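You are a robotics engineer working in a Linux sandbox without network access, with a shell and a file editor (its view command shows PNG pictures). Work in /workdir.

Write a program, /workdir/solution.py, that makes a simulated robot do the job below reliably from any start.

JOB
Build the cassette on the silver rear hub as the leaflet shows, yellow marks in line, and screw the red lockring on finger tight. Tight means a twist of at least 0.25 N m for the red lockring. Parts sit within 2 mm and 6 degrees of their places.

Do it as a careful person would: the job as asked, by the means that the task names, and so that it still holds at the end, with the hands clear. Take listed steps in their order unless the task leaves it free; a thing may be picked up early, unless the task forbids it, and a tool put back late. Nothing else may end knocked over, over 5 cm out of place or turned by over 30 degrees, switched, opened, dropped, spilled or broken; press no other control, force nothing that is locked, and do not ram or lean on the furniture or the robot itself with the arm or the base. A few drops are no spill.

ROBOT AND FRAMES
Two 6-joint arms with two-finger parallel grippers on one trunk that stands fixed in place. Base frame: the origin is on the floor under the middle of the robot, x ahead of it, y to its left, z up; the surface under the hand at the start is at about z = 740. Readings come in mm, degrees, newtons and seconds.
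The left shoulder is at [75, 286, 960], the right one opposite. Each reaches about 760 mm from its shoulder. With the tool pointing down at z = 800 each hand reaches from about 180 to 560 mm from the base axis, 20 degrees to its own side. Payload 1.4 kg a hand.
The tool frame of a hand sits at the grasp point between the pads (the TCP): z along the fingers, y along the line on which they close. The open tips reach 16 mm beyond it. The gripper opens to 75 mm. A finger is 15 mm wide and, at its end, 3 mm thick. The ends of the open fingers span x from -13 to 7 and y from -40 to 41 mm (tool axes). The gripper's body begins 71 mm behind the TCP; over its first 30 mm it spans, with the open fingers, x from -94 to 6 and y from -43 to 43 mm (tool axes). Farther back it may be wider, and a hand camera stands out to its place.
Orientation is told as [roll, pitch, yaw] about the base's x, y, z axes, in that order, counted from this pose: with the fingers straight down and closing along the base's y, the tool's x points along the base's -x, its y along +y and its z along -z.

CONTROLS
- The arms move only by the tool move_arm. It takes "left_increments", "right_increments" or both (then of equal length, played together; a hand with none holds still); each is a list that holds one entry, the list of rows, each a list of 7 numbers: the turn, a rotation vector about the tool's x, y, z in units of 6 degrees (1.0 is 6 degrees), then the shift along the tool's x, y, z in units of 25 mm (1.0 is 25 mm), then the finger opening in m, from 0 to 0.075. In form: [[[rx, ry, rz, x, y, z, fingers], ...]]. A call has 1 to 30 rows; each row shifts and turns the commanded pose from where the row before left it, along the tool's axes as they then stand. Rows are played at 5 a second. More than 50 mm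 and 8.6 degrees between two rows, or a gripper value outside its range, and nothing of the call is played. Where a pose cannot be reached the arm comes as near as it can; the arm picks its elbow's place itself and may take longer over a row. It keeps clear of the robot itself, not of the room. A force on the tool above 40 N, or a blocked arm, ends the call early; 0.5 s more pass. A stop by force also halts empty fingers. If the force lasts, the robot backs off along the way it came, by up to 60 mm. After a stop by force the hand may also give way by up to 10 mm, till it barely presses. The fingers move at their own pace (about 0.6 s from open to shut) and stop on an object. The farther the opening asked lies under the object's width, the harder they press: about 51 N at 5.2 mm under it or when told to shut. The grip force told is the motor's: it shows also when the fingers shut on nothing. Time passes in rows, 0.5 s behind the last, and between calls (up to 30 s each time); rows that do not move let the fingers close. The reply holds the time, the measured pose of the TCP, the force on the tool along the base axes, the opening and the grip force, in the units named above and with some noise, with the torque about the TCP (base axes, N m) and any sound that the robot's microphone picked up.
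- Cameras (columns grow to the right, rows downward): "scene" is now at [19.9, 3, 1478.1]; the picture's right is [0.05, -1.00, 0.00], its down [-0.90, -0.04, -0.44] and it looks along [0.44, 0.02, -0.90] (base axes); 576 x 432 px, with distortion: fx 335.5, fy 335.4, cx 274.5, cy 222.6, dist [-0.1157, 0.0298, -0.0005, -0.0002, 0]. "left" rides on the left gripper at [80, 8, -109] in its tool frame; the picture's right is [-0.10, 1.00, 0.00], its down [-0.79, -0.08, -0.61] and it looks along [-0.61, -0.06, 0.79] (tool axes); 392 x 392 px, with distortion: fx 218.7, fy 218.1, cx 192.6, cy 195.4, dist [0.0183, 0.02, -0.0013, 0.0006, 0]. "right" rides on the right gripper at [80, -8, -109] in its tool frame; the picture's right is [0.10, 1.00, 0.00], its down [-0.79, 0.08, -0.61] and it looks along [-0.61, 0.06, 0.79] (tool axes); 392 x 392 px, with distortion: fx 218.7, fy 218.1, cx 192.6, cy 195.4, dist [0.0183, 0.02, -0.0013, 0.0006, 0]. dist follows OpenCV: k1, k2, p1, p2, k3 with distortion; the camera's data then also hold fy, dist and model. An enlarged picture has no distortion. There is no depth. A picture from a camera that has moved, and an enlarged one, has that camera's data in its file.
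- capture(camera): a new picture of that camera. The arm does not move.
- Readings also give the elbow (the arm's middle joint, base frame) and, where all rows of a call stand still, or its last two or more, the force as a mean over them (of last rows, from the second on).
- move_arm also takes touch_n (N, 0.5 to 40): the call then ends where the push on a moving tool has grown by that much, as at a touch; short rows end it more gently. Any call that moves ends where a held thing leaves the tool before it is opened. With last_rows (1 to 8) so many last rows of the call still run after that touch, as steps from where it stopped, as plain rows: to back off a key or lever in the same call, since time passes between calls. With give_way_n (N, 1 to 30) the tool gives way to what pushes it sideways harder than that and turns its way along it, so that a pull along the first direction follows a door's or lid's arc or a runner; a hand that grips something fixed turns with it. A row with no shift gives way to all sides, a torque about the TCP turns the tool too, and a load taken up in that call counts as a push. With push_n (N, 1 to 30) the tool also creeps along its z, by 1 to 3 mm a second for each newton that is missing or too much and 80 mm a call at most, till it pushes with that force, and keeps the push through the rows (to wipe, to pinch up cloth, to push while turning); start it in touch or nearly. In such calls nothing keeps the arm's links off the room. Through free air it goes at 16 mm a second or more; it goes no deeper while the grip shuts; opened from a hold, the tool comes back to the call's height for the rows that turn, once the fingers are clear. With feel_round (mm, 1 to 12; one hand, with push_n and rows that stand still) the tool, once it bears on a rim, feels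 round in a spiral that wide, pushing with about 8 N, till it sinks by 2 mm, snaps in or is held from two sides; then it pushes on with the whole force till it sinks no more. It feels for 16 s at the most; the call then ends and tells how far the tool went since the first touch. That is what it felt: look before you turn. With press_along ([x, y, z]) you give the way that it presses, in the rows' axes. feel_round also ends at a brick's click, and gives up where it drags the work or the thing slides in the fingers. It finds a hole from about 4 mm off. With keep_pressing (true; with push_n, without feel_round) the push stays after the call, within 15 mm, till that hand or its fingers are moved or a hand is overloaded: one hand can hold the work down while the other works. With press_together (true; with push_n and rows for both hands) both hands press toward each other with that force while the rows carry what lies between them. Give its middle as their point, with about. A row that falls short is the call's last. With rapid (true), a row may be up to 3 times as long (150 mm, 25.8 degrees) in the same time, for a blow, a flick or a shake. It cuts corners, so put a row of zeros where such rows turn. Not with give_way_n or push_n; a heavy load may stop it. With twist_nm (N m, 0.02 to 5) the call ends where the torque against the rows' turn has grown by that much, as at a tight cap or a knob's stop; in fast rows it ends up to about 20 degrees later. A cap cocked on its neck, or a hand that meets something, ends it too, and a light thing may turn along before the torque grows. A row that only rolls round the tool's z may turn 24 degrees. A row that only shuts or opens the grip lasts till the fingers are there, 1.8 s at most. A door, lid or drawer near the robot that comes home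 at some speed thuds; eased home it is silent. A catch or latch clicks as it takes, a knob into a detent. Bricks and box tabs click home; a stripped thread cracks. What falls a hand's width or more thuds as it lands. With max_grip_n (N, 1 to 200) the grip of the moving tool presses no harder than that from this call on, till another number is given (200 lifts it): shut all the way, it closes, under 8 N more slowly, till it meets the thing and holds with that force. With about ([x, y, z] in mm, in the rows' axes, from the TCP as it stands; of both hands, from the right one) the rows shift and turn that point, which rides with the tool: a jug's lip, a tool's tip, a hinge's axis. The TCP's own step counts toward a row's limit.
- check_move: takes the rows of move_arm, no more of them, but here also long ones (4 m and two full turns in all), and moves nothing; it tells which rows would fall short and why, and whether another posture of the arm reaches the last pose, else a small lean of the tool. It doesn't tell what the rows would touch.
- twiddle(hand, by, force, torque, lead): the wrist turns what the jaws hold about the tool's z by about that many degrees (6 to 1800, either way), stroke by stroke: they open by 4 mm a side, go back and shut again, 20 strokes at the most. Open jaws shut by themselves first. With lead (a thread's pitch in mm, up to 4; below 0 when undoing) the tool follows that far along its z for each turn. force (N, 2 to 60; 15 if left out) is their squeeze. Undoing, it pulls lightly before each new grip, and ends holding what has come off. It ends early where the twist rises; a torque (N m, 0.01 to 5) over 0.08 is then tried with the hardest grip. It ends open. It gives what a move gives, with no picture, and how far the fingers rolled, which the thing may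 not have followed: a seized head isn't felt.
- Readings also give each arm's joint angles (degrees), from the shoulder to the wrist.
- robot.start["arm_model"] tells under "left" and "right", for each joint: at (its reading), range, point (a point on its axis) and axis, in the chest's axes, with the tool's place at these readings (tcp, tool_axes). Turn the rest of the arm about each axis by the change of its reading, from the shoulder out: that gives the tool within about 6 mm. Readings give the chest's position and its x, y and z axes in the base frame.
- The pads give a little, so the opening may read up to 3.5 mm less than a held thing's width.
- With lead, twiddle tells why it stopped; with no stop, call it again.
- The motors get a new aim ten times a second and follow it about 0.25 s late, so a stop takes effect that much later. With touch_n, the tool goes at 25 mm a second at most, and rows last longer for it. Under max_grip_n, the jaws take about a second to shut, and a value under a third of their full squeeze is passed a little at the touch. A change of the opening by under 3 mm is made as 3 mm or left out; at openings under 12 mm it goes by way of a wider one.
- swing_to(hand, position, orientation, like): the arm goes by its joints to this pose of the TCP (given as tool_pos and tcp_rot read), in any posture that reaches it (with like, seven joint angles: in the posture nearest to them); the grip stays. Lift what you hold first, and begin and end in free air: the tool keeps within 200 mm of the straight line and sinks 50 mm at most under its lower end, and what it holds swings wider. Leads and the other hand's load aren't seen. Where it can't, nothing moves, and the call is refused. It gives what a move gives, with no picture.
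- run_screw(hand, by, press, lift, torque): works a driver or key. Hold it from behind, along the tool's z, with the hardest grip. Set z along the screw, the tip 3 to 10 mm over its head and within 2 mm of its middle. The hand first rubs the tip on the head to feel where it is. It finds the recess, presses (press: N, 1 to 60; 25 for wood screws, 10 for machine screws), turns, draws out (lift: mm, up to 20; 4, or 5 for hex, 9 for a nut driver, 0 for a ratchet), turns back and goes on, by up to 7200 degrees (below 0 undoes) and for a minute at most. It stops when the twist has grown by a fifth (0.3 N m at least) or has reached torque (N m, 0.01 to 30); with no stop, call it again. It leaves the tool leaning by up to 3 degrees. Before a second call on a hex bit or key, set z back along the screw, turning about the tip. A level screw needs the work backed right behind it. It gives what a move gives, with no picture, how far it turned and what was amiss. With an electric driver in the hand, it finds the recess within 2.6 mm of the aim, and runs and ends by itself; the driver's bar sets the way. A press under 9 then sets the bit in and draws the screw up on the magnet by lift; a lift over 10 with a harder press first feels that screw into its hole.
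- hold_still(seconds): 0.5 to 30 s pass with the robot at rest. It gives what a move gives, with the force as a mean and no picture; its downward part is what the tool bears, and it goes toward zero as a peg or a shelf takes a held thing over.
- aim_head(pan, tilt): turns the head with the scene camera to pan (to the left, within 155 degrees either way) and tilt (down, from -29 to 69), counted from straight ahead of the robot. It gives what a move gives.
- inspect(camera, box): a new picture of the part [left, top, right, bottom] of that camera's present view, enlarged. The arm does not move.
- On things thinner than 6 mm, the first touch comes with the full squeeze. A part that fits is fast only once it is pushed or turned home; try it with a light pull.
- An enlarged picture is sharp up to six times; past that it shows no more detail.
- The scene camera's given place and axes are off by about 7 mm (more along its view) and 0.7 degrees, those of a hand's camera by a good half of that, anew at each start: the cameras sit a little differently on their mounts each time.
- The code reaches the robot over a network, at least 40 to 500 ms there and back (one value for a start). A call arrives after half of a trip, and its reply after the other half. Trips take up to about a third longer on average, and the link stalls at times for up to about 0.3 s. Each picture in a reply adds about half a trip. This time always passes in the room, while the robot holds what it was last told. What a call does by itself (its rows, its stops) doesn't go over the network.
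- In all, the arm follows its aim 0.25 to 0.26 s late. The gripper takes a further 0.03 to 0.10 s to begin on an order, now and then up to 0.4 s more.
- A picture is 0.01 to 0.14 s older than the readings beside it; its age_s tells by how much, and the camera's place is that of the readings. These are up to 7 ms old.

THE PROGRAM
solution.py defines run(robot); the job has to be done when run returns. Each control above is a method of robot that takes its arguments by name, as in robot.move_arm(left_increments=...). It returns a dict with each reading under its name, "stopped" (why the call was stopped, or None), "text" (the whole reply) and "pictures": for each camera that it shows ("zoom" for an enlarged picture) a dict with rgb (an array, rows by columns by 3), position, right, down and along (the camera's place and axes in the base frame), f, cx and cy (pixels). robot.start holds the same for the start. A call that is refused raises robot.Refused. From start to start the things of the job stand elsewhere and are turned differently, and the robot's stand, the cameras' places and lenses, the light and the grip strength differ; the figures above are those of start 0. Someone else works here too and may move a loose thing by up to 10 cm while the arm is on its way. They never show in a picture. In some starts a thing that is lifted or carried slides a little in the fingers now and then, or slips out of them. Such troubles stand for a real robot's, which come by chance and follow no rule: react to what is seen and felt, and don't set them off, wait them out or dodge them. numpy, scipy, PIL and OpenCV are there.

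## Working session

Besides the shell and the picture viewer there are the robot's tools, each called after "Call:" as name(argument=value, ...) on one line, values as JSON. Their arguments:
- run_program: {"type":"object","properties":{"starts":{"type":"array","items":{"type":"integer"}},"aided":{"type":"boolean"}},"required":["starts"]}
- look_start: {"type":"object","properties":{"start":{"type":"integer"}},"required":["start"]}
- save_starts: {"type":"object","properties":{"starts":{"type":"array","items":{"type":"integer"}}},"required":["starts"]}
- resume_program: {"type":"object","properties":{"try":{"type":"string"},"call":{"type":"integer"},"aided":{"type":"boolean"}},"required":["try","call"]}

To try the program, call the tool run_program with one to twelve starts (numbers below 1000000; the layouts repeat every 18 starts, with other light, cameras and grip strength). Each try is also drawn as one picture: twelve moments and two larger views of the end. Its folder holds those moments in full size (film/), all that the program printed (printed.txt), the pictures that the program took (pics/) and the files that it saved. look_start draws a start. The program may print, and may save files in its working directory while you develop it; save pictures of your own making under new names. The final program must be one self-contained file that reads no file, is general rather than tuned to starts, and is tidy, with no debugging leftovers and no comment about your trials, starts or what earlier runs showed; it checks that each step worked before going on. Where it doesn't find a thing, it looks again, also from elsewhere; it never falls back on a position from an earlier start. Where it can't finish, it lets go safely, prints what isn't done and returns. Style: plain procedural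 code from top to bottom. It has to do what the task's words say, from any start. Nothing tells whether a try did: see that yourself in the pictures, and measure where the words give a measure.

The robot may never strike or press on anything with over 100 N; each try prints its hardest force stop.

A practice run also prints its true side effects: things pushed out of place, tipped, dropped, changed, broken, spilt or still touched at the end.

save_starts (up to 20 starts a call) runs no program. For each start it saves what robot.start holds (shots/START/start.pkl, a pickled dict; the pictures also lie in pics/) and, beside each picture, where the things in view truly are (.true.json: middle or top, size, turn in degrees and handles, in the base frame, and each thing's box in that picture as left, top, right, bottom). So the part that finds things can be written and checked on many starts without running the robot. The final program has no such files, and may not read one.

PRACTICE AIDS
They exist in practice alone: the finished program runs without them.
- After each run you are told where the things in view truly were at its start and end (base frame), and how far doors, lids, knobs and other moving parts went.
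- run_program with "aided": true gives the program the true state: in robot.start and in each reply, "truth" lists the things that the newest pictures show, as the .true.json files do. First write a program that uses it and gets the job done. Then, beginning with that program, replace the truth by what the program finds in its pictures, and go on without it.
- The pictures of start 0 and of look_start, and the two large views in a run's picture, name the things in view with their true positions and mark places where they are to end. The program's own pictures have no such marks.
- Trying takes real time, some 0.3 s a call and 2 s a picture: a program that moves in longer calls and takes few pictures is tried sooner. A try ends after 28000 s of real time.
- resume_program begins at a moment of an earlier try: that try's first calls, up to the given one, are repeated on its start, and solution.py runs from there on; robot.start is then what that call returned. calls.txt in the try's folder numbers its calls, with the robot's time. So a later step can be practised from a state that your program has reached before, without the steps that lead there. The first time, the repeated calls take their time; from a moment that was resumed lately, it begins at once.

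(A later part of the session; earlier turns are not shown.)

View /workdir/dev/v432.png

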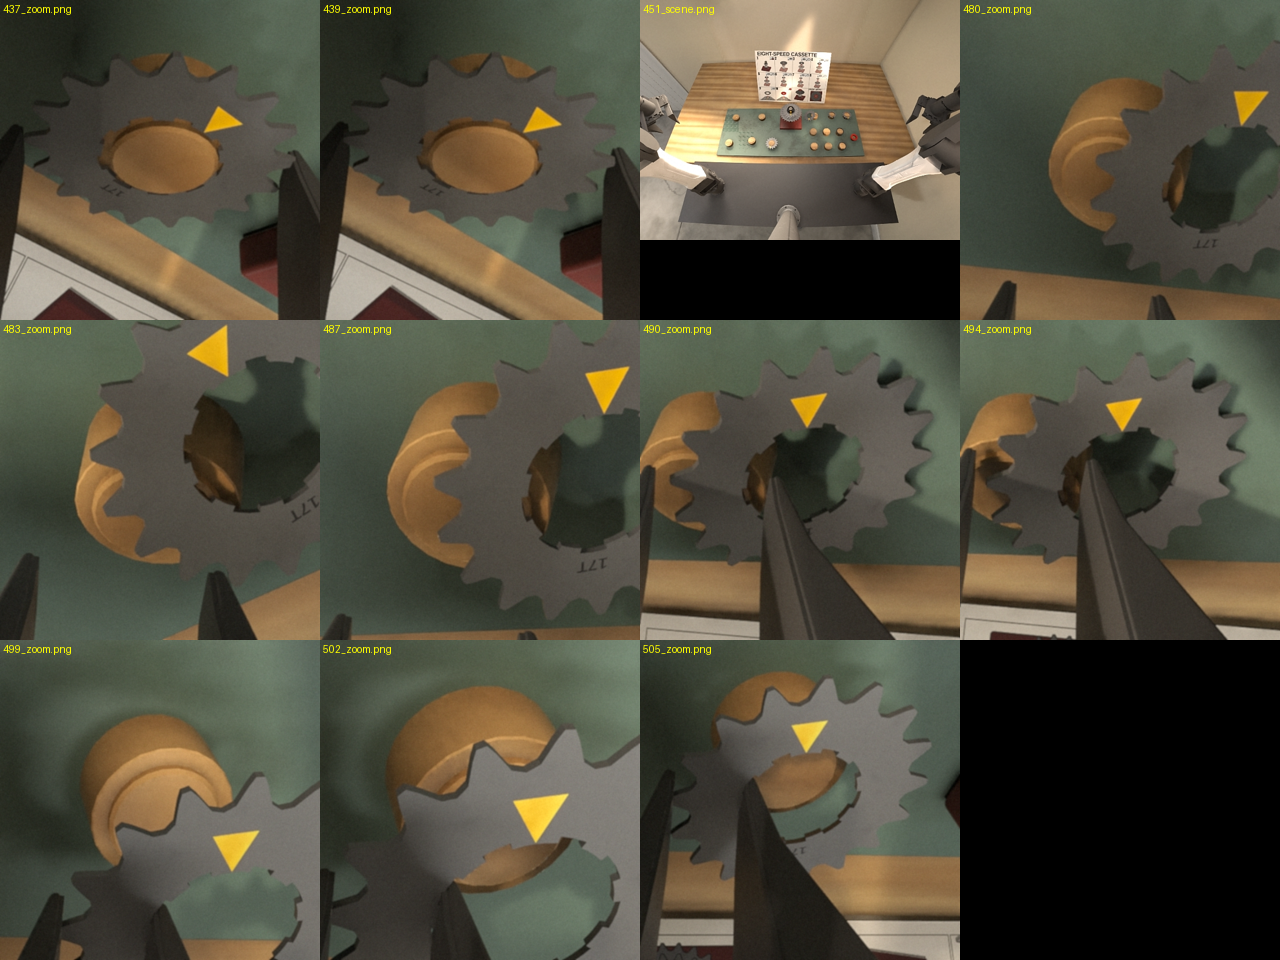

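Call:
run_program(starts=[436,437,438,439,440,441,442,443,444,445,446,447])

```text
start 436: the program ran to its end; ended at 1507 s after 789 calls; force stops 0; side effects: none; picture: runs/075_start436/film.png
truly, at the start (base frame, mm): twenty-eight-tooth sprocket middle [450.0, 370.0, 770.0], turned -78.0 degrees; black spacer ring middle [275.0, -80.0, 772.0], turned -90.0 degrees; twenty-four-tooth sprocket middle [455.0, 215.0, 770.0], turned -105.0 degrees; black spacer ring middle [275.0, -155.0, 772.0], turned -90.0 degrees; twenty-one-tooth sprocket middle [290.0, 380.0, 770.0], turned -70.0 degrees; black spacer ring middle [275.0, -230.0, 772.0], turned -90.0 degrees; nineteen-tooth sprocket middle [305.0, 255.0, 770.0], turned -98.0 degrees; black spacer ring middle [360.0, -80.0, 772.0], turned -90.0 degrees; seventeen-tooth sprocket middle [465.0, -95.0, 770.0], turned -76.0 degrees; black spacer ring middle [360.0, -155.0, 772.0], turned -90.0 degrees; fifteen-tooth sprocket middle [290.0, 145.0, 770.0], turned -108.0 degrees; black spacer ring middle [360.0, -230.0, 772.0], turned -90.0 degrees; thirteen-tooth sprocket middle [470.0, -290.0, 770.0], turned -81.0 degrees; eleven-tooth sprocket middle [470.0, -198.0, 771.0], turned -102.0 degrees; red lockring middle [325.0, -305.0, 766.0], turned -90.0 degrees; cassette job board middle [375.0, 45.0, 756.0], turned -90.0 degrees
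truly, at the end (base frame, mm): twenty-eight-tooth sprocket middle [435.0, 45.0, 848.0], turned -90.0 degrees; black spacer ring middle [435.0, 45.0, 855.0], turned -90.0 degrees; twenty-four-tooth sprocket middle [435.0, 45.0, 853.0], turned -91.0 degrees; twenty-one-tooth sprocket middle [435.0, 46.0, 857.0], turned -91.0 degrees; nineteen-tooth sprocket middle [435.0, 45.0, 862.0], turned -91.0 degrees; black spacer ring middle [435.0, 45.0, 850.0], turned -91.0 degrees; seventeen-tooth sprocket middle [435.0, 45.0, 867.0], turned -91.0 degrees; black spacer ring middle [435.0, 45.0, 860.0], turned -90.0 degrees; fifteen-tooth sprocket middle [435.0, 45.0, 871.0], turned -91.0 degrees; thirteen-tooth sprocket middle [435.0, 45.0, 876.0], turned -91.0 degrees; eleven-tooth sprocket middle [435.0, 45.0, 879.0], turned -91.0 degrees; red lockring middle [435.0, 45.0, 881.0], turned -146.0 degrees
The cassette is built and the lockring is tight.

start 437: the program ran to its end; ended at 1682 s after 875 calls; force stops 0; side effects: none; picture: runs/075_start437/film.png
truly, at the start (base frame, mm): twenty-eight-tooth sprocket middle [450.0, 320.0, 770.0], turned -78.0 degrees; black spacer ring middle [275.0, -130.0, 772.0], turned -90.0 degrees; twenty-four-tooth sprocket middle [455.0, 165.0, 770.0], turned -105.0 degrees; black spacer ring middle [275.0, -205.0, 772.0], turned -90.0 degrees; twenty-one-tooth sprocket middle [290.0, 330.0, 770.0], turned -70.0 degrees; black spacer ring middle [275.0, -280.0, 772.0], turned -90.0 degrees; nineteen-tooth sprocket middle [305.0, 205.0, 770.0], turned -98.0 degrees; black spacer ring middle [360.0, -130.0, 772.0], turned -90.0 degrees; seventeen-tooth sprocket middle [465.0, -145.0, 770.0], turned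 -76.0 degrees; black spacer ring middle [360.0, -205.0, 772.0], turned -90.0 degrees; fifteen-tooth sprocket middle [290.0, 95.0, 770.0], turned -108.0 degrees; black spacer ring middle [360.0, -280.0, 772.0], turned -90.0 degrees; thirteen-tooth sprocket middle [470.0, -340.0, 770.0], turned -81.0 degrees; eleven-tooth sprocket middle [470.0, -248.0, 771.0], turned -102.0 degrees; red lockring middle [325.0, -355.0, 766.0], turned -90.0 degrees; cassette job board middle [375.0, -5.0, 756.0], turned -90.0 degrees
truly, at the end (base frame, mm): twenty-eight-tooth sprocket middle [436.0, -5.0, 848.0], turned -90.0 degrees; black spacer ring middle [435.0, -5.0, 855.0], turned -90.0 degrees; twenty-four-tooth sprocket middle [435.0, -5.0, 853.0], turned -90.0 degrees; black spacer ring middle [435.0, -5.0, 864.0], turned -91.0 degrees; twenty-one-tooth sprocket middle [435.0, -5.0, 857.0], turned -91.0 degrees; nineteen-tooth sprocket middle [435.0, -5.0, 862.0], turned -91.0 degrees; black spacer ring middle [436.0, -5.0, 850.0], turned -90.0 degrees; seventeen-tooth sprocket middle [435.0, -5.0, 867.0], turned -91.0 degrees; black spacer ring middle [436.0, -5.0, 860.0], turned -91.0 degrees; fifteen-tooth sprocket middle [435.0, -5.0, 871.0], turned -91.0 degrees; black spacer ring middle [436.0, -5.0, 869.0], turned -92.0 degrees; thirteen-tooth sprocket middle [435.0, -5.0, 876.0], turned -91.0 degrees; eleven-tooth sprocket middle [435.0, -5.0, 879.0], turned -91.0 degrees; red lockring middle [435.0, -5.0, 881.0], turned -148.0 degrees
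The cassette is built and the lockring is tight.

start 438: the program ran to its end; ended at 1924 s after 915 calls; force stops 0; side effects: none; picture: runs/075_start438/film.png
truly, at the start (base frame, mm): twenty-eight-tooth sprocket middle [550.0, 270.0, 770.0], turned -78.0 degrees; black spacer ring middle [375.0, -180.0, 772.0], turned -90.0 degrees; twenty-four-tooth sprocket middle [555.0, 115.0, 770.0], turned -105.0 degrees; black spacer ring middle [375.0, -255.0, 772.0], turned -90.0 degrees; twenty-one-tooth sprocket middle [390.0, 280.0, 770.0], turned -70.0 degrees; black spacer ring middle [375.0, -330.0, 772.0], turned -90.0 degrees; nineteen-tooth sprocket middle [405.0, 155.0, 770.0], turned -98.0 degrees; black spacer ring middle [460.0, -180.0, 772.0], turned -90.0 degrees; seventeen-tooth sprocket middle [565.0, -195.0, 770.0], turned -76.0 degrees; black spacer ring middle [460.0, -255.0, 772.0], turned -90.0 degrees; fifteen-tooth sprocket middle [390.0, 45.0, 770.0], turned -108.0 degrees; black spacer ring middle [460.0, -330.0, 772.0], turned -90.0 degrees; thirteen-tooth sprocket middle [570.0, -390.0, 770.0], turned -81.0 degrees; eleven-tooth sprocket middle [570.0, -298.0, 771.0], turned -102.0 degrees; red lockring middle [425.0, -405.0, 766.0], turned -90.0 degrees
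truly, at the end (base frame, mm): twenty-eight-tooth sprocket middle [535.0, -55.0, 848.0], turned -90.0 degrees; twenty-four-tooth sprocket middle [535.0, -55.0, 853.0], turned -91.0 degrees; twenty-one-tooth sprocket middle [535.0, -55.0, 857.0], turned -91.0 degrees; black spacer ring middle [535.0, -55.0, 874.0], turned -90.0 degrees; nineteen-tooth sprocket middle [535.0, -55.0, 862.0], turned -91.0 degrees; seventeen-tooth sprocket middle [535.0, -55.0, 867.0], turned -91.0 degrees; fifteen-tooth sprocket middle [535.0, -55.0, 871.0], turned -91.0 degrees; thirteen-tooth sprocket middle [535.0, -55.0, 876.0], turned -91.0 degrees; eleven-tooth sprocket middle [535.0, -55.0, 879.0], turned -91.0 degrees; red lockring middle [535.0, -55.0, 881.0], turned -147.0 degrees
The cassette is built and the lockring is tight.

start 439: the program ran to its end; ended at 1436 s after 769 calls; force stops 0; side effects: none; picture: runs/075_start439/film.png
truly, at the start (base frame, mm): twenty-eight-tooth sprocket middle [500.0, 270.0, 770.0], turned -78.0 degrees; black spacer ring middle [325.0, -180.0, 772.0], turned -90.0 degrees; twenty-four-tooth sprocket middle [505.0, 115.0, 770.0], turned -105.0 degrees; black spacer ring middle [325.0, -255.0, 772.0], turned -90.0 degrees; twenty-one-tooth sprocket middle [340.0, 280.0, 770.0], turned -70.0 degrees; black spacer ring middle [325.0, -330.0, 772.0], turned -90.0 degrees; nineteen-tooth sprocket middle [355.0, 155.0, 770.0], turned -98.0 degrees; black spacer ring middle [410.0, -180.0, 772.0], turned -90.0 degrees; seventeen-tooth sprocket middle [515.0, -195.0, 770.0], turned -76.0 degrees; black spacer ring middle [410.0, -255.0, 772.0], turned -90.0 degrees; fifteen-tooth sprocket middle [340.0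, 45.0, 770.0], turned -108.0 degrees; black spacer ring middle [410.0, -330.0, 772.0], turned -90.0 degrees; thirteen-tooth sprocket middle [520.0, -390.0, 770.0], turned -81.0 degrees; eleven-tooth sprocket middle [520.0, -298.0, 771.0], turned -102.0 degrees; red lockring middle [375.0, -405.0, 766.0], turned -90.0 degrees; cassette job board middle [425.0, -55.0, 756.0], turned -90.0 degrees
truly, at the end (base frame, mm): twenty-eight-tooth sprocket middle [485.0, -54.0, 848.0], turned -90.0 degrees; black spacer ring middle [485.0, -55.0, 855.0], turned -91.0 degrees; twenty-four-tooth sprocket middle [485.0, -55.0, 853.0], turned -91.0 degrees; black spacer ring middle [485.0, -55.0, 864.0], turned -91.0 degrees; twenty-one-tooth sprocket middle [485.0, -55.0, 857.0], turned -91.0 degrees; nineteen-tooth sprocket middle [485.0, -55.0, 862.0], turned -91.0 degrees; black spacer ring middle [485.0, -55.0, 850.0], turned -89.0 degrees; seventeen-tooth sprocket middle [485.0, -55.0, 867.0], turned -91.0 degrees; black spacer ring middle [485.0, -55.0, 860.0], turned -90.0 degrees; fifteen-tooth sprocket middle [485.0, -55.0, 871.0], turned -91.0 degrees; black spacer ring middle [485.0, -55.0, 869.0], turned -89.0 degrees; thirteen-tooth sprocket middle [485.0, -55.0, 876.0], turned -91.0 degrees; eleven-tooth sprocket middle [485.0, -55.0, 879.0], turned -91.0 degrees; red lockring middle [485.0, -55.0, 881.0], turned -143.0 degrees
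The cassette is built and the lockring is tight.

start 440: the program ran to its end; ended at 1846 s after 943 calls; force stops 0; side effects: none; picture: runs/075_start440/film.png
truly, at the start (base frame, mm): twenty-eight-tooth sprocket middle [550.0, 370.0, 770.0], turned -78.0 degrees; black spacer ring middle [375.0, -80.0, 772.0], turned -90.0 degrees; twenty-four-tooth sprocket middle [555.0, 215.0, 770.0], turned -105.0 degrees; black spacer ring middle [375.0, -155.0, 772.0], turned -90.0 degrees; twenty-one-tooth sprocket middle [390.0, 380.0, 770.0], turned -70.0 degrees; black spacer ring middle [375.0, -230.0, 772.0], turned -90.0 degrees; nineteen-tooth sprocket middle [405.0, 255.0, 770.0], turned -98.0 degrees; black spacer ring middle [460.0, -80.0, 772.0], turned -90.0 degrees; seventeen-tooth sprocket middle [565.0, -95.0, 770.0], turned -76.0 degrees; black spacer ring middle [460.0, -155.0, 772.0], turned -90.0 degrees; fifteen-tooth sprocket middle [390.0, 145.0, 770.0], turned -108.0 degrees; black spacer ring middle [460.0, -230.0, 772.0], turned -90.0 degrees; thirteen-tooth sprocket middle [570.0, -290.0, 770.0], turned -81.0 degrees; eleven-tooth sprocket middle [570.0, -198.0, 771.0], turned -102.0 degrees; red lockring middle [425.0, -305.0, 766.0], turned -90.0 degrees; cassette job board middle [475.0, 45.0, 756.0], turned -90.0 degrees
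truly, at the end (base frame, mm): twenty-eight-tooth sprocket middle [535.0, 45.0, 848.0], turned -90.0 degrees; black spacer ring middle [536.0, 45.0, 855.0], turned -90.0 degrees; twenty-four-tooth sprocket middle [536.0, 45.0, 853.0], turned -91.0 degrees; black spacer ring middle [535.0, 45.0, 864.0], turned -90.0 degrees; twenty-one-tooth sprocket middle [536.0, 45.0, 857.0], turned -91.0 degrees; black spacer ring middle [535.0, 45.0, 874.0], turned -90.0 degrees; nineteen-tooth sprocket middle [536.0, 45.0, 862.0], turned -91.0 degrees; black spacer ring middle [535.0, 45.0, 850.0], turned -91.0 degrees; seventeen-tooth sprocket middle [535.0, 45.0, 867.0], turned -91.0 degrees; black spacer ring middle [535.0, 45.0, 860.0], turned -91.0 degrees; fifteen-tooth sprocket middle [535.0, 45.0, 871.0], turned -91.0 degrees; black spacer ring middle [535.0, 45.0, 869.0], turned -90.0 degrees; thirteen-tooth sprocket middle [535.0, 45.0, 876.0], turned -91.0 degrees; eleven-tooth sprocket middle [535.0, 45.0, 879.0], turned -91.0 degrees; red lockring middle [535.0, 45.0, 881.0], turned -150.0 degrees
The cassette is built and the lockring is tight.

start 441: the program ran to its end; ended at 1659 s after 861 calls; force stops 0; side effects: none; picture: runs/075_start441/film.png
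truly, at the start (base frame, mm): twenty-eight-tooth sprocket middle [550.0, 320.0, 770.0], turned -78.0 degrees; black spacer ring middle [375.0, -130.0, 772.0], turned -90.0 degrees; twenty-four-tooth sprocket middle [555.0, 165.0, 770.0], turned -105.0 degrees; black spacer ring middle [375.0, -205.0, 772.0], turned -90.0 degrees; twenty-one-tooth sprocket middle [390.0, 330.0, 770.0], turned -70.0 degrees; black spacer ring middle [375.0, -280.0, 772.0], turned -90.0 degrees; nineteen-tooth sprocket middle [405.0, 205.0, 770.0], turned -98.0 degrees; black spacer ring middle [460.0, -130.0, 772.0], turned -90.0 degrees; seventeen-tooth sprocket middle [565.0, -145.0, 770.0], turned -76.0 degrees; black spacer ring middle [460.0, -205.0, 772.0], turned -90.0 degrees; fifteen-tooth sprocket middle [390.0, 95.0, 770.0], turned -108.0 degrees; black spacer ring middle [460.0, -280.0, 772.0], turned -90.0 degrees; thirteen-tooth sprocket middle [570.0, -340.0, 770.0], turned -81.0 degrees; eleven-tooth sprocket middle [570.0, -248.0, 771.0], turned -102.0 degrees; red lockring middle [425.0, -355.0, 766.0], turned -90.0 degrees; cassette job board middle [475.0, -5.0, 756.0], turned -90.0 degrees
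truly, at the end (base frame, mm): twenty-eight-tooth sprocket middle [535.0, -5.0, 848.0], turned -90.0 degrees; black spacer ring middle [535.0, -5.0, 855.0], turned -90.0 degrees; twenty-four-tooth sprocket middle [535.0, -5.0, 853.0], turned -91.0 degrees; black spacer ring middle [535.0, -5.0, 864.0], turned -86.0 degrees; twenty-one-tooth sprocket middle [535.0, -5.0, 857.0], turned -91.0 degrees; black spacer ring middle [535.0, -5.0, 874.0], turned -89.0 degrees; nineteen-tooth sprocket middle [535.0, -5.0, 862.0], turned -90.0 degrees; black spacer ring middle [535.0, -5.0, 850.0], turned -91.0 degrees; seventeen-tooth sprocket middle [535.0, -5.0, 867.0], turned -91.0 degrees; black spacer ring middle [535.0, -5.0, 860.0], turned -90.0 degrees; fifteen-tooth sprocket middle [535.0, -5.0, 871.0], turned -90.0 degrees; black spacer ring middle [535.0, -5.0, 869.0], turned -87.0 degrees; thirteen-tooth sprocket middle [535.0, -5.0, 876.0], turned -91.0 degrees; eleven-tooth sprocket middle [535.0, -5.0, 879.0], turned -91.0 degrees; red lockring middle [535.0, -5.0, 881.0], turned -155.0 degrees
The cassette is built and the lockring is tight.

start 442: the program ran to its end; ended at 1678 s after 816 calls; force stops 0; side effects: none; picture: runs/075_start442/film.png
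truly, at the start (base frame, mm): twenty-eight-tooth sprocket middle [550.0, 370.0, 770.0], turned -78.0 degrees; black spacer ring middle [375.0, -80.0, 772.0], turned -90.0 degrees; twenty-four-tooth sprocket middle [555.0, 215.0, 770.0], turned -105.0 degrees; black spacer ring middle [375.0, -155.0, 772.0], turned -90.0 degrees; twenty-one-tooth sprocket middle [390.0, 380.0, 770.0], turned -70.0 degrees; black spacer ring middle [375.0, -230.0, 772.0], turned -90.0 degrees; nineteen-tooth sprocket middle [405.0, 255.0, 770.0], turned -98.0 degrees; black spacer ring middle [460.0, -80.0, 772.0], turned -90.0 degrees; seventeen-tooth sprocket middle [565.0, -95.0, 770.0], turned -76.0 degrees; black spacer ring middle [460.0, -155.0, 772.0], turned -90.0 degrees; fifteen-tooth sprocket middle [390.0, 145.0, 770.0], turned -108.0 degrees; black spacer ring middle [460.0, -230.0, 772.0], turned -90.0 degrees; thirteen-tooth sprocket middle [570.0, -290.0, 770.0], turned -81.0 degrees; eleven-tooth sprocket middle [570.0, -198.0, 771.0], turned -102.0 degrees; red lockring middle [425.0, -305.0, 766.0], turned -90.0 degrees; cassette job board middle [475.0, 45.0, 756.0], turned -90.0 degrees
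truly, at the end (base frame, mm): twenty-eight-tooth sprocket middle [535.0, 45.0, 848.0], turned -90.0 degrees; black spacer ring middle [536.0, 45.0, 855.0], turned -89.0 degrees; twenty-four-tooth sprocket middle [535.0, 45.0, 853.0], turned -90.0 degrees; black spacer ring middle [535.0, 45.0, 864.0], turned -89.0 degrees; twenty-one-tooth sprocket middle [535.0, 45.0, 857.0], turned -91.0 degrees; black spacer ring middle [535.0, 45.0, 874.0], turned -87.0 degrees; nineteen-tooth sprocket middle [535.0, 45.0, 862.0], turned -91.0 degrees; black spacer ring middle [536.0, 45.0, 850.0], turned -89.0 degrees; seventeen-tooth sprocket middle [535.0, 45.0, 867.0], turned -91.0 degrees; black spacer ring middle [536.0, 45.0, 860.0], turned -90.0 degrees; fifteen-tooth sprocket middle [535.0, 45.0, 871.0], turned -91.0 degrees; black spacer ring middle [535.0, 45.0, 869.0], turned -89.0 degrees; thirteen-tooth sprocket middle [535.0, 45.0, 876.0], turned -91.0 degrees; eleven-tooth sprocket middle [535.0, 45.0, 879.0], turned -91.0 degrees; red lockring middle [535.0, 45.0, 881.0], turned -160.0 degrees
The cassette is built and the lockring is tight.

start 443: the program ran to its end; ended at 1605 s after 807 calls; force stops 0; side effects: none; picture: runs/075_start443/film.png
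truly, at the start (base frame, mm): twenty-eight-tooth sprocket middle [500.0, 270.0, 770.0], turned -78.0 degrees; black spacer ring middle [325.0, -180.0, 772.0], turned -90.0 degrees; twenty-four-tooth sprocket middle [505.0, 115.0, 770.0], turned -105.0 degrees; black spacer ring middle [325.0, -255.0, 772.0], turned -90.0 degrees; twenty-one-tooth sprocket middle [340.0, 280.0, 770.0], turned -70.0 degrees; black spacer ring middle [325.0, -330.0, 772.0], turned -90.0 degrees; nineteen-tooth sprocket middle [355.0, 155.0, 770.0], turned -98.0 degrees; black spacer ring middle [410.0, -180.0, 772.0], turned -90.0 degrees; seventeen-tooth sprocket middle [515.0, -195.0, 770.0], turned -76.0 degrees; black spacer ring middle [410.0, -255.0, 772.0], turned -90.0 degrees; fifteen-tooth sprocket middle [340.0, 45.0, 770.0], turned -108.0 degrees; black spacer ring middle [410.0, -330.0, 772.0], turned -90.0 degrees; thirteen-tooth sprocket middle [520.0, -390.0, 770.0], turned -81.0 degrees; eleven-tooth sprocket middle [520.0, -298.0, 771.0], turned -102.0 degrees; red lockring middle [375.0, -405.0, 766.0], turned -90.0 degrees; cassette job board middle [425.0, -55.0, 756.0], turned -90.0 degrees
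truly, at the end (base frame, mm): twenty-eight-tooth sprocket middle [485.0, -55.0, 848.0], turned -90.0 degrees; black spacer ring middle [485.0, -55.0, 855.0], turned -90.0 degrees; twenty-four-tooth sprocket middle [485.0, -55.0, 853.0], turned -91.0 degrees; black spacer ring middle [485.0, -55.0, 864.0], turned -89.0 degrees; twenty-one-tooth sprocket middle [485.0, -55.0, 857.0], turned -91.0 degrees; black spacer ring middle [485.0, -55.0, 874.0], turned -89.0 degrees; nineteen-tooth sprocket middle [485.0, -55.0, 862.0], turned -91.0 degrees; black spacer ring middle [485.0, -55.0, 850.0], turned -88.0 degrees; seventeen-tooth sprocket middle [485.0, -55.0, 867.0], turned -91.0 degrees; black spacer ring middle [485.0, -55.0, 860.0], turned -90.0 degrees; fifteen-tooth sprocket middle [485.0, -55.0, 871.0], turned -91.0 degrees; black spacer ring middle [485.0, -55.0, 869.0], turned -90.0 degrees; thirteen-tooth sprocket middle [485.0, -55.0, 876.0], turned -91.0 degrees; eleven-tooth sprocket middle [485.0, -55.0, 879.0], turned -91.0 degrees; red lockring middle [485.0, -55.0, 881.0], turned -140.0 degrees
The cassette is built and the lockring is tight.

start 444: the program ran to its end; ended at 1591 s after 803 calls; force stops 0; side effects: none; picture: runs/075_start444/film.png
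truly, at the start (base frame, mm): twenty-eight-tooth sprocket middle [500.0, 220.0, 770.0], turned -78.0 degrees; black spacer ring middle [325.0, -230.0, 772.0], turned -90.0 degrees; twenty-four-tooth sprocket middle [505.0, 65.0, 770.0], turned -105.0 degrees; black spacer ring middle [325.0, -305.0, 772.0], turned -90.0 degrees; twenty-one-tooth sprocket middle [340.0, 230.0, 770.0], turned -70.0 degrees; black spacer ring middle [325.0, -380.0, 772.0], turned -90.0 degrees; nineteen-tooth sprocket middle [355.0, 105.0, 770.0], turned -98.0 degrees; black spacer ring middle [410.0, -230.0, 772.0], turned -90.0 degrees; seventeen-tooth sprocket middle [515.0, -245.0, 770.0], turned -76.0 degrees; black spacer ring middle [410.0, -305.0, 772.0], turned -90.0 degrees; fifteen-tooth sprocket middle [340.0, -5.0, 770.0], turned -108.0 degrees; black spacer ring middle [410.0, -380.0, 772.0], turned -90.0 degrees; eleven-tooth sprocket middle [520.0, -348.0, 771.0], turned -102.0 degrees; red lockring middle [375.0, -455.0, 766.0], turned -90.0 degrees; cassette job board middle [425.0, -105.0, 756.0], turned -90.0 degrees; silver rear hub middle [485.0, -105.0, 819.0], turned -90.0 degrees
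truly, at the end (base frame, mm): twenty-eight-tooth sprocket middle [485.0, -105.0, 848.0], turned -90.0 degrees; black spacer ring middle [485.0, -105.0, 855.0], turned -91.0 degrees; twenty-four-tooth sprocket middle [485.0, -104.0, 853.0], turned -90.0 degrees; twenty-one-tooth sprocket middle [485.0, -104.0, 857.0], turned -91.0 degrees; nineteen-tooth sprocket middle [485.0, -105.0, 862.0], turned -90.0 degrees; black spacer ring middle [485.0, -105.0, 850.0], turned -92.0 degrees; seventeen-tooth sprocket middle [485.0, -105.0, 867.0], turned -91.0 degrees; black spacer ring middle [485.0, -105.0, 860.0], turned -91.0 degrees; fifteen-tooth sprocket middle [485.0, -105.0, 871.0], turned -90.0 degrees; thirteen-tooth sprocket middle [485.0, -105.0, 876.0], turned -91.0 degrees; eleven-tooth sprocket middle [485.0, -105.0, 879.0], turned -90.0 degrees; red lockring middle [485.0, -105.0, 881.0], turned -152.0 degrees
The cassette is built and the lockring is tight.

start 445: the program ran to its end; ended at 2059 s after 999 calls; force stops 0; side effects: none; picture: runs/075_start445/film.png
truly, at the start (base frame, mm): twenty-eight-tooth sprocket middle [450.0, 420.0, 770.0], turned -78.0 degrees; black spacer ring middle [275.0, -30.0, 772.0], turned -90.0 degrees; twenty-four-tooth sprocket middle [455.0, 265.0, 770.0], turned -105.0 degrees; black spacer ring middle [275.0, -105.0, 772.0], turned -90.0 degrees; twenty-one-tooth sprocket middle [290.0, 430.0, 770.0], turned -70.0 degrees; black spacer ring middle [275.0, -180.0, 772.0], turned -90.0 degrees; nineteen-tooth sprocket middle [305.0, 305.0, 770.0], turned -98.0 degrees; black spacer ring middle [360.0, -30.0, 772.0], turned -90.0 degrees; seventeen-tooth sprocket middle [465.0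, -45.0, 770.0], turned -76.0 degrees; black spacer ring middle [360.0, -105.0, 772.0], turned -90.0 degrees; fifteen-tooth sprocket middle [290.0, 195.0, 770.0], turned -108.0 degrees; black spacer ring middle [360.0, -180.0, 772.0], turned -90.0 degrees; thirteen-tooth sprocket middle [470.0, -240.0, 770.0], turned -81.0 degrees; eleven-tooth sprocket middle [470.0, -148.0, 771.0], turned -102.0 degrees; red lockring middle [325.0, -255.0, 766.0], turned -90.0 degrees; silver rear hub middle [435.0, 95.0, 819.0], turned -90.0 degrees
truly, at the end (base frame, mm): twenty-eight-tooth sprocket middle [435.0, 96.0, 848.0], turned -90.0 degrees; black spacer ring middle [435.0, 96.0, 855.0], turned -91.0 degrees; twenty-four-tooth sprocket middle [435.0, 96.0, 853.0], turned -91.0 degrees; black spacer ring middle [435.0, 96.0, 864.0], turned -91.0 degrees; twenty-one-tooth sprocket middle [435.0, 96.0, 857.0], turned -91.0 degrees; black spacer ring middle [435.0, 96.0, 874.0], turned -91.0 degrees; nineteen-tooth sprocket middle [435.0, 96.0, 862.0], turned -91.0 degrees; black spacer ring middle [435.0, 96.0, 850.0], turned -91.0 degrees; seventeen-tooth sprocket middle [435.0, 96.0, 867.0], turned -91.0 degrees; black spacer ring middle [435.0, 96.0, 860.0], turned -92.0 degrees; fifteen-tooth sprocket middle [435.0, 96.0, 871.0], turned -91.0 degrees; black spacer ring middle [435.0, 96.0, 869.0], turned -91.0 degrees; thirteen-tooth sprocket middle [435.0, 96.0, 876.0], turned -91.0 degrees; eleven-tooth sprocket middle [435.0, 96.0, 879.0], turned -91.0 degrees; red lockring middle [435.0, 96.0, 881.0], turned -150.0 degrees
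Looking again, because the 13-tooth sprocket doesn't go onto the splines.
Looking again, because the 13-tooth sprocket doesn't go onto the splines.
The cassette is built and the lockring is tight.

start 446: the program ran to its end; ended at 1754 s after 841 calls; force stops 0; side effects: none; picture: runs/075_start446/film.png
truly, at the start (base frame, mm): twenty-eight-tooth sprocket middle [550.0, 270.0, 770.0], turned -78.0 degrees; black spacer ring middle [375.0, -180.0, 772.0], turned -90.0 degrees; twenty-four-tooth sprocket middle [555.0, 115.0, 770.0], turned -105.0 degrees; black spacer ring middle [375.0, -255.0, 772.0], turned -90.0 degrees; twenty-one-tooth sprocket middle [390.0, 280.0, 770.0], turned -70.0 degrees; black spacer ring middle [375.0, -330.0, 772.0], turned -90.0 degrees; nineteen-tooth sprocket middle [405.0, 155.0, 770.0], turned -98.0 degrees; black spacer ring middle [460.0, -180.0, 772.0], turned -90.0 degrees; seventeen-tooth sprocket middle [565.0, -195.0, 770.0], turned -76.0 degrees; black spacer ring middle [460.0, -255.0, 772.0], turned -90.0 degrees; fifteen-tooth sprocket middle [390.0, 45.0, 770.0], turned -108.0 degrees; black spacer ring middle [460.0, -330.0, 772.0], turned -90.0 degrees; thirteen-tooth sprocket middle [570.0, -390.0, 770.0], turned -81.0 degrees; eleven-tooth sprocket middle [570.0, -298.0, 771.0], turned -102.0 degrees; red lockring middle [425.0, -405.0, 766.0], turned -90.0 degrees; cassette job board middle [475.0, -55.0, 756.0], turned -90.0 degrees
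truly, at the end (base frame, mm): twenty-eight-tooth sprocket middle [535.0, -55.0, 848.0], turned -90.0 degrees; black spacer ring middle [535.0, -55.0, 855.0], turned -90.0 degrees; twenty-four-tooth sprocket middle [535.0, -55.0, 853.0], turned -91.0 degrees; black spacer ring middle [535.0, -55.0, 864.0], turned -91.0 degrees; twenty-one-tooth sprocket middle [535.0, -55.0, 857.0], turned -91.0 degrees; black spacer ring middle [535.0, -55.0, 874.0], turned -91.0 degrees; nineteen-tooth sprocket middle [535.0, -55.0, 862.0], turned -91.0 degrees; black spacer ring middle [535.0, -56.0, 850.0], turned -91.0 degrees; seventeen-tooth sprocket middle [535.0, -55.0, 867.0], turned -91.0 degrees; black spacer ring middle [535.0, -55.0, 860.0], turned -89.0 degrees; fifteen-tooth sprocket middle [535.0, -55.0, 871.0], turned -91.0 degrees; black spacer ring middle [535.0, -55.0, 869.0], turned -90.0 degrees; thirteen-tooth sprocket middle [535.0, -55.0, 876.0], turned -91.0 degrees; eleven-tooth sprocket middle [535.0, -55.0, 879.0], turned -91.0 degrees; red lockring middle [535.0, -55.0, 881.0], turned -144.0 degrees
The cassette is built and the lockring is tight.

start 447: the program ran to its end; ended at 1641 s after 860 calls; force stops 0; side effects: none; picture: runs/075_start447/film.png
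truly, at the start (base frame, mm): twenty-eight-tooth sprocket middle [450.0, 270.0, 770.0], turned -78.0 degrees; black spacer ring middle [275.0, -180.0, 772.0], turned -90.0 degrees; twenty-four-tooth sprocket middle [455.0, 115.0, 770.0], turned -105.0 degrees; black spacer ring middle [275.0, -255.0, 772.0], turned -90.0 degrees; twenty-one-tooth sprocket middle [290.0, 280.0, 770.0], turned -70.0 degrees; black spacer ring middle [275.0, -330.0, 772.0], turned -90.0 degrees; nineteen-tooth sprocket middle [305.0, 155.0, 770.0], turned -98.0 degrees; black spacer ring middle [360.0, -180.0, 772.0], turned -90.0 degrees; seventeen-tooth sprocket middle [465.0, -195.0, 770.0], turned -76.0 degrees; black spacer ring middle [360.0, -255.0, 772.0], turned -90.0 degrees; fifteen-tooth sprocket middle [290.0, 45.0, 770.0], turned -108.0 degrees; black spacer ring middle [360.0, -330.0, 772.0], turned -90.0 degrees; thirteen-tooth sprocket middle [470.0, -390.0, 770.0], turned -81.0 degrees; eleven-tooth sprocket middle [470.0, -298.0, 771.0], turned -102.0 degrees; red lockring middle [325.0, -405.0, 766.0], turned -90.0 degrees; cassette job board middle [375.0, -55.0, 756.0], turned -90.0 degrees
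truly, at the end (base frame, mm): twenty-eight-tooth sprocket middle [434.0, -54.0, 848.0], turned -90.0 degrees; black spacer ring middle [434.0, -54.0, 855.0], turned -91.0 degrees; twenty-four-tooth sprocket middle [434.0, -54.0, 853.0], turned -91.0 degrees; black spacer ring middle [434.0, -54.0, 864.0], turned -92.0 degrees; twenty-one-tooth sprocket middle [434.0, -54.0, 857.0], turned -91.0 degrees; nineteen-tooth sprocket middle [434.0, -54.0, 862.0], turned -91.0 degrees; black spacer ring middle [434.0, -55.0, 850.0], turned -88.0 degrees; seventeen-tooth sprocket middle [434.0, -54.0, 867.0], turned -91.0 degrees; black spacer ring middle [434.0, -54.0, 860.0], turned -89.0 degrees; fifteen-tooth sprocket middle [434.0, -54.0, 871.0], turned -91.0 degrees; black spacer ring middle [434.0, -54.0, 869.0], turned -90.0 degrees; thirteen-tooth sprocket middle [434.0, -54.0, 876.0], turned -91.0 degrees; eleven-tooth sprocket middle [434.0, -54.0, 879.0], turned -91.0 degrees; red lockring middle [434.0, -54.0, 881.0], turned -150.0 degrees
Looking again, because the left hand's camera and the scene camera disagree.
The cassette is built and the lockring is tight.
```

```bash
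cd /workdir; cmp solution.py dev/solution_074.py && cmp solution.py runs/075_start447/solution.py && echo unchanged
```

```text
unchanged
```

View /workdir/runs/075_start445/film.png

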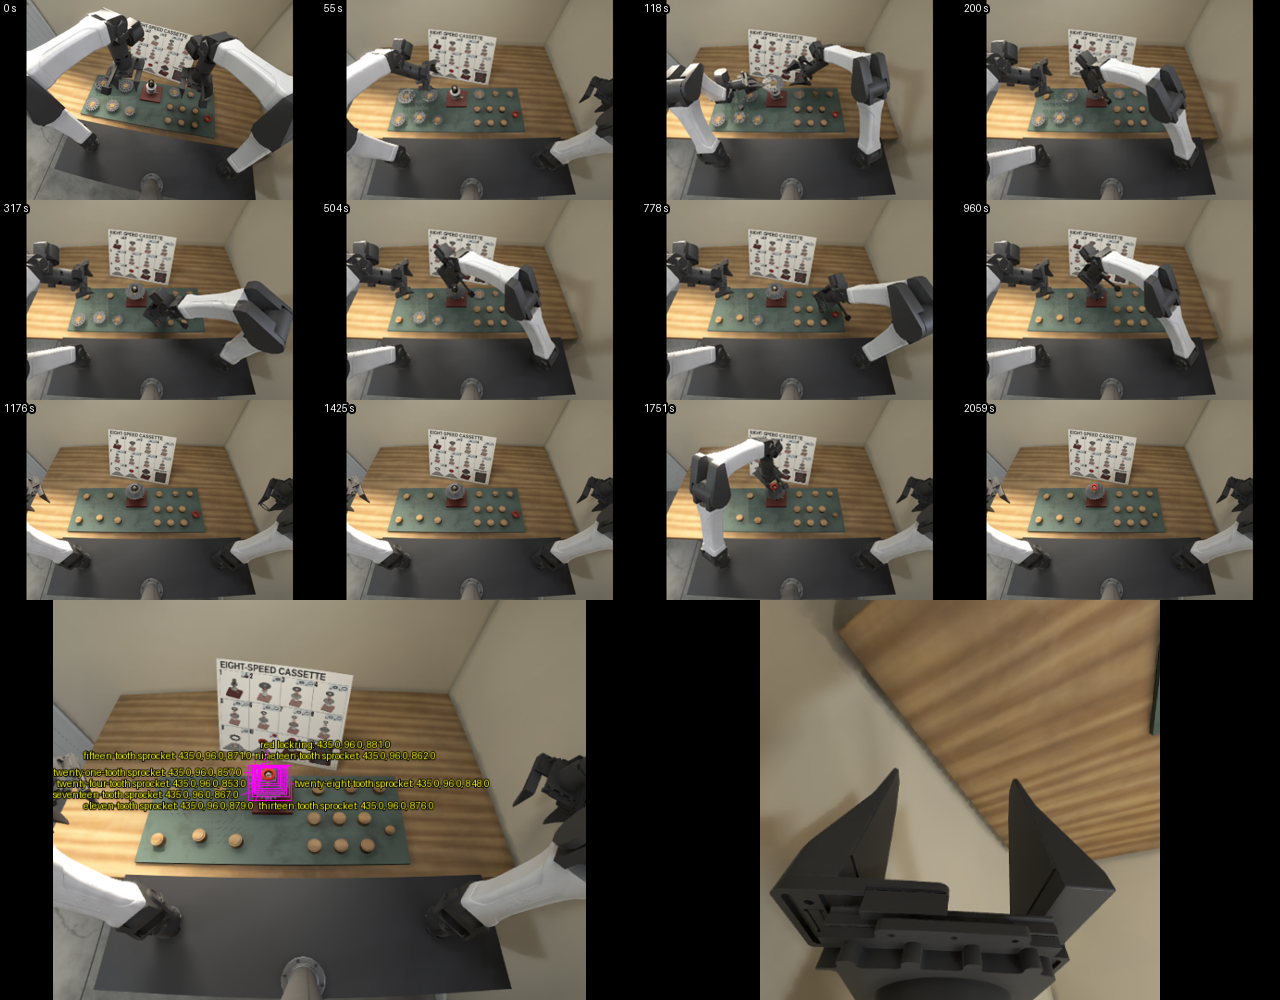

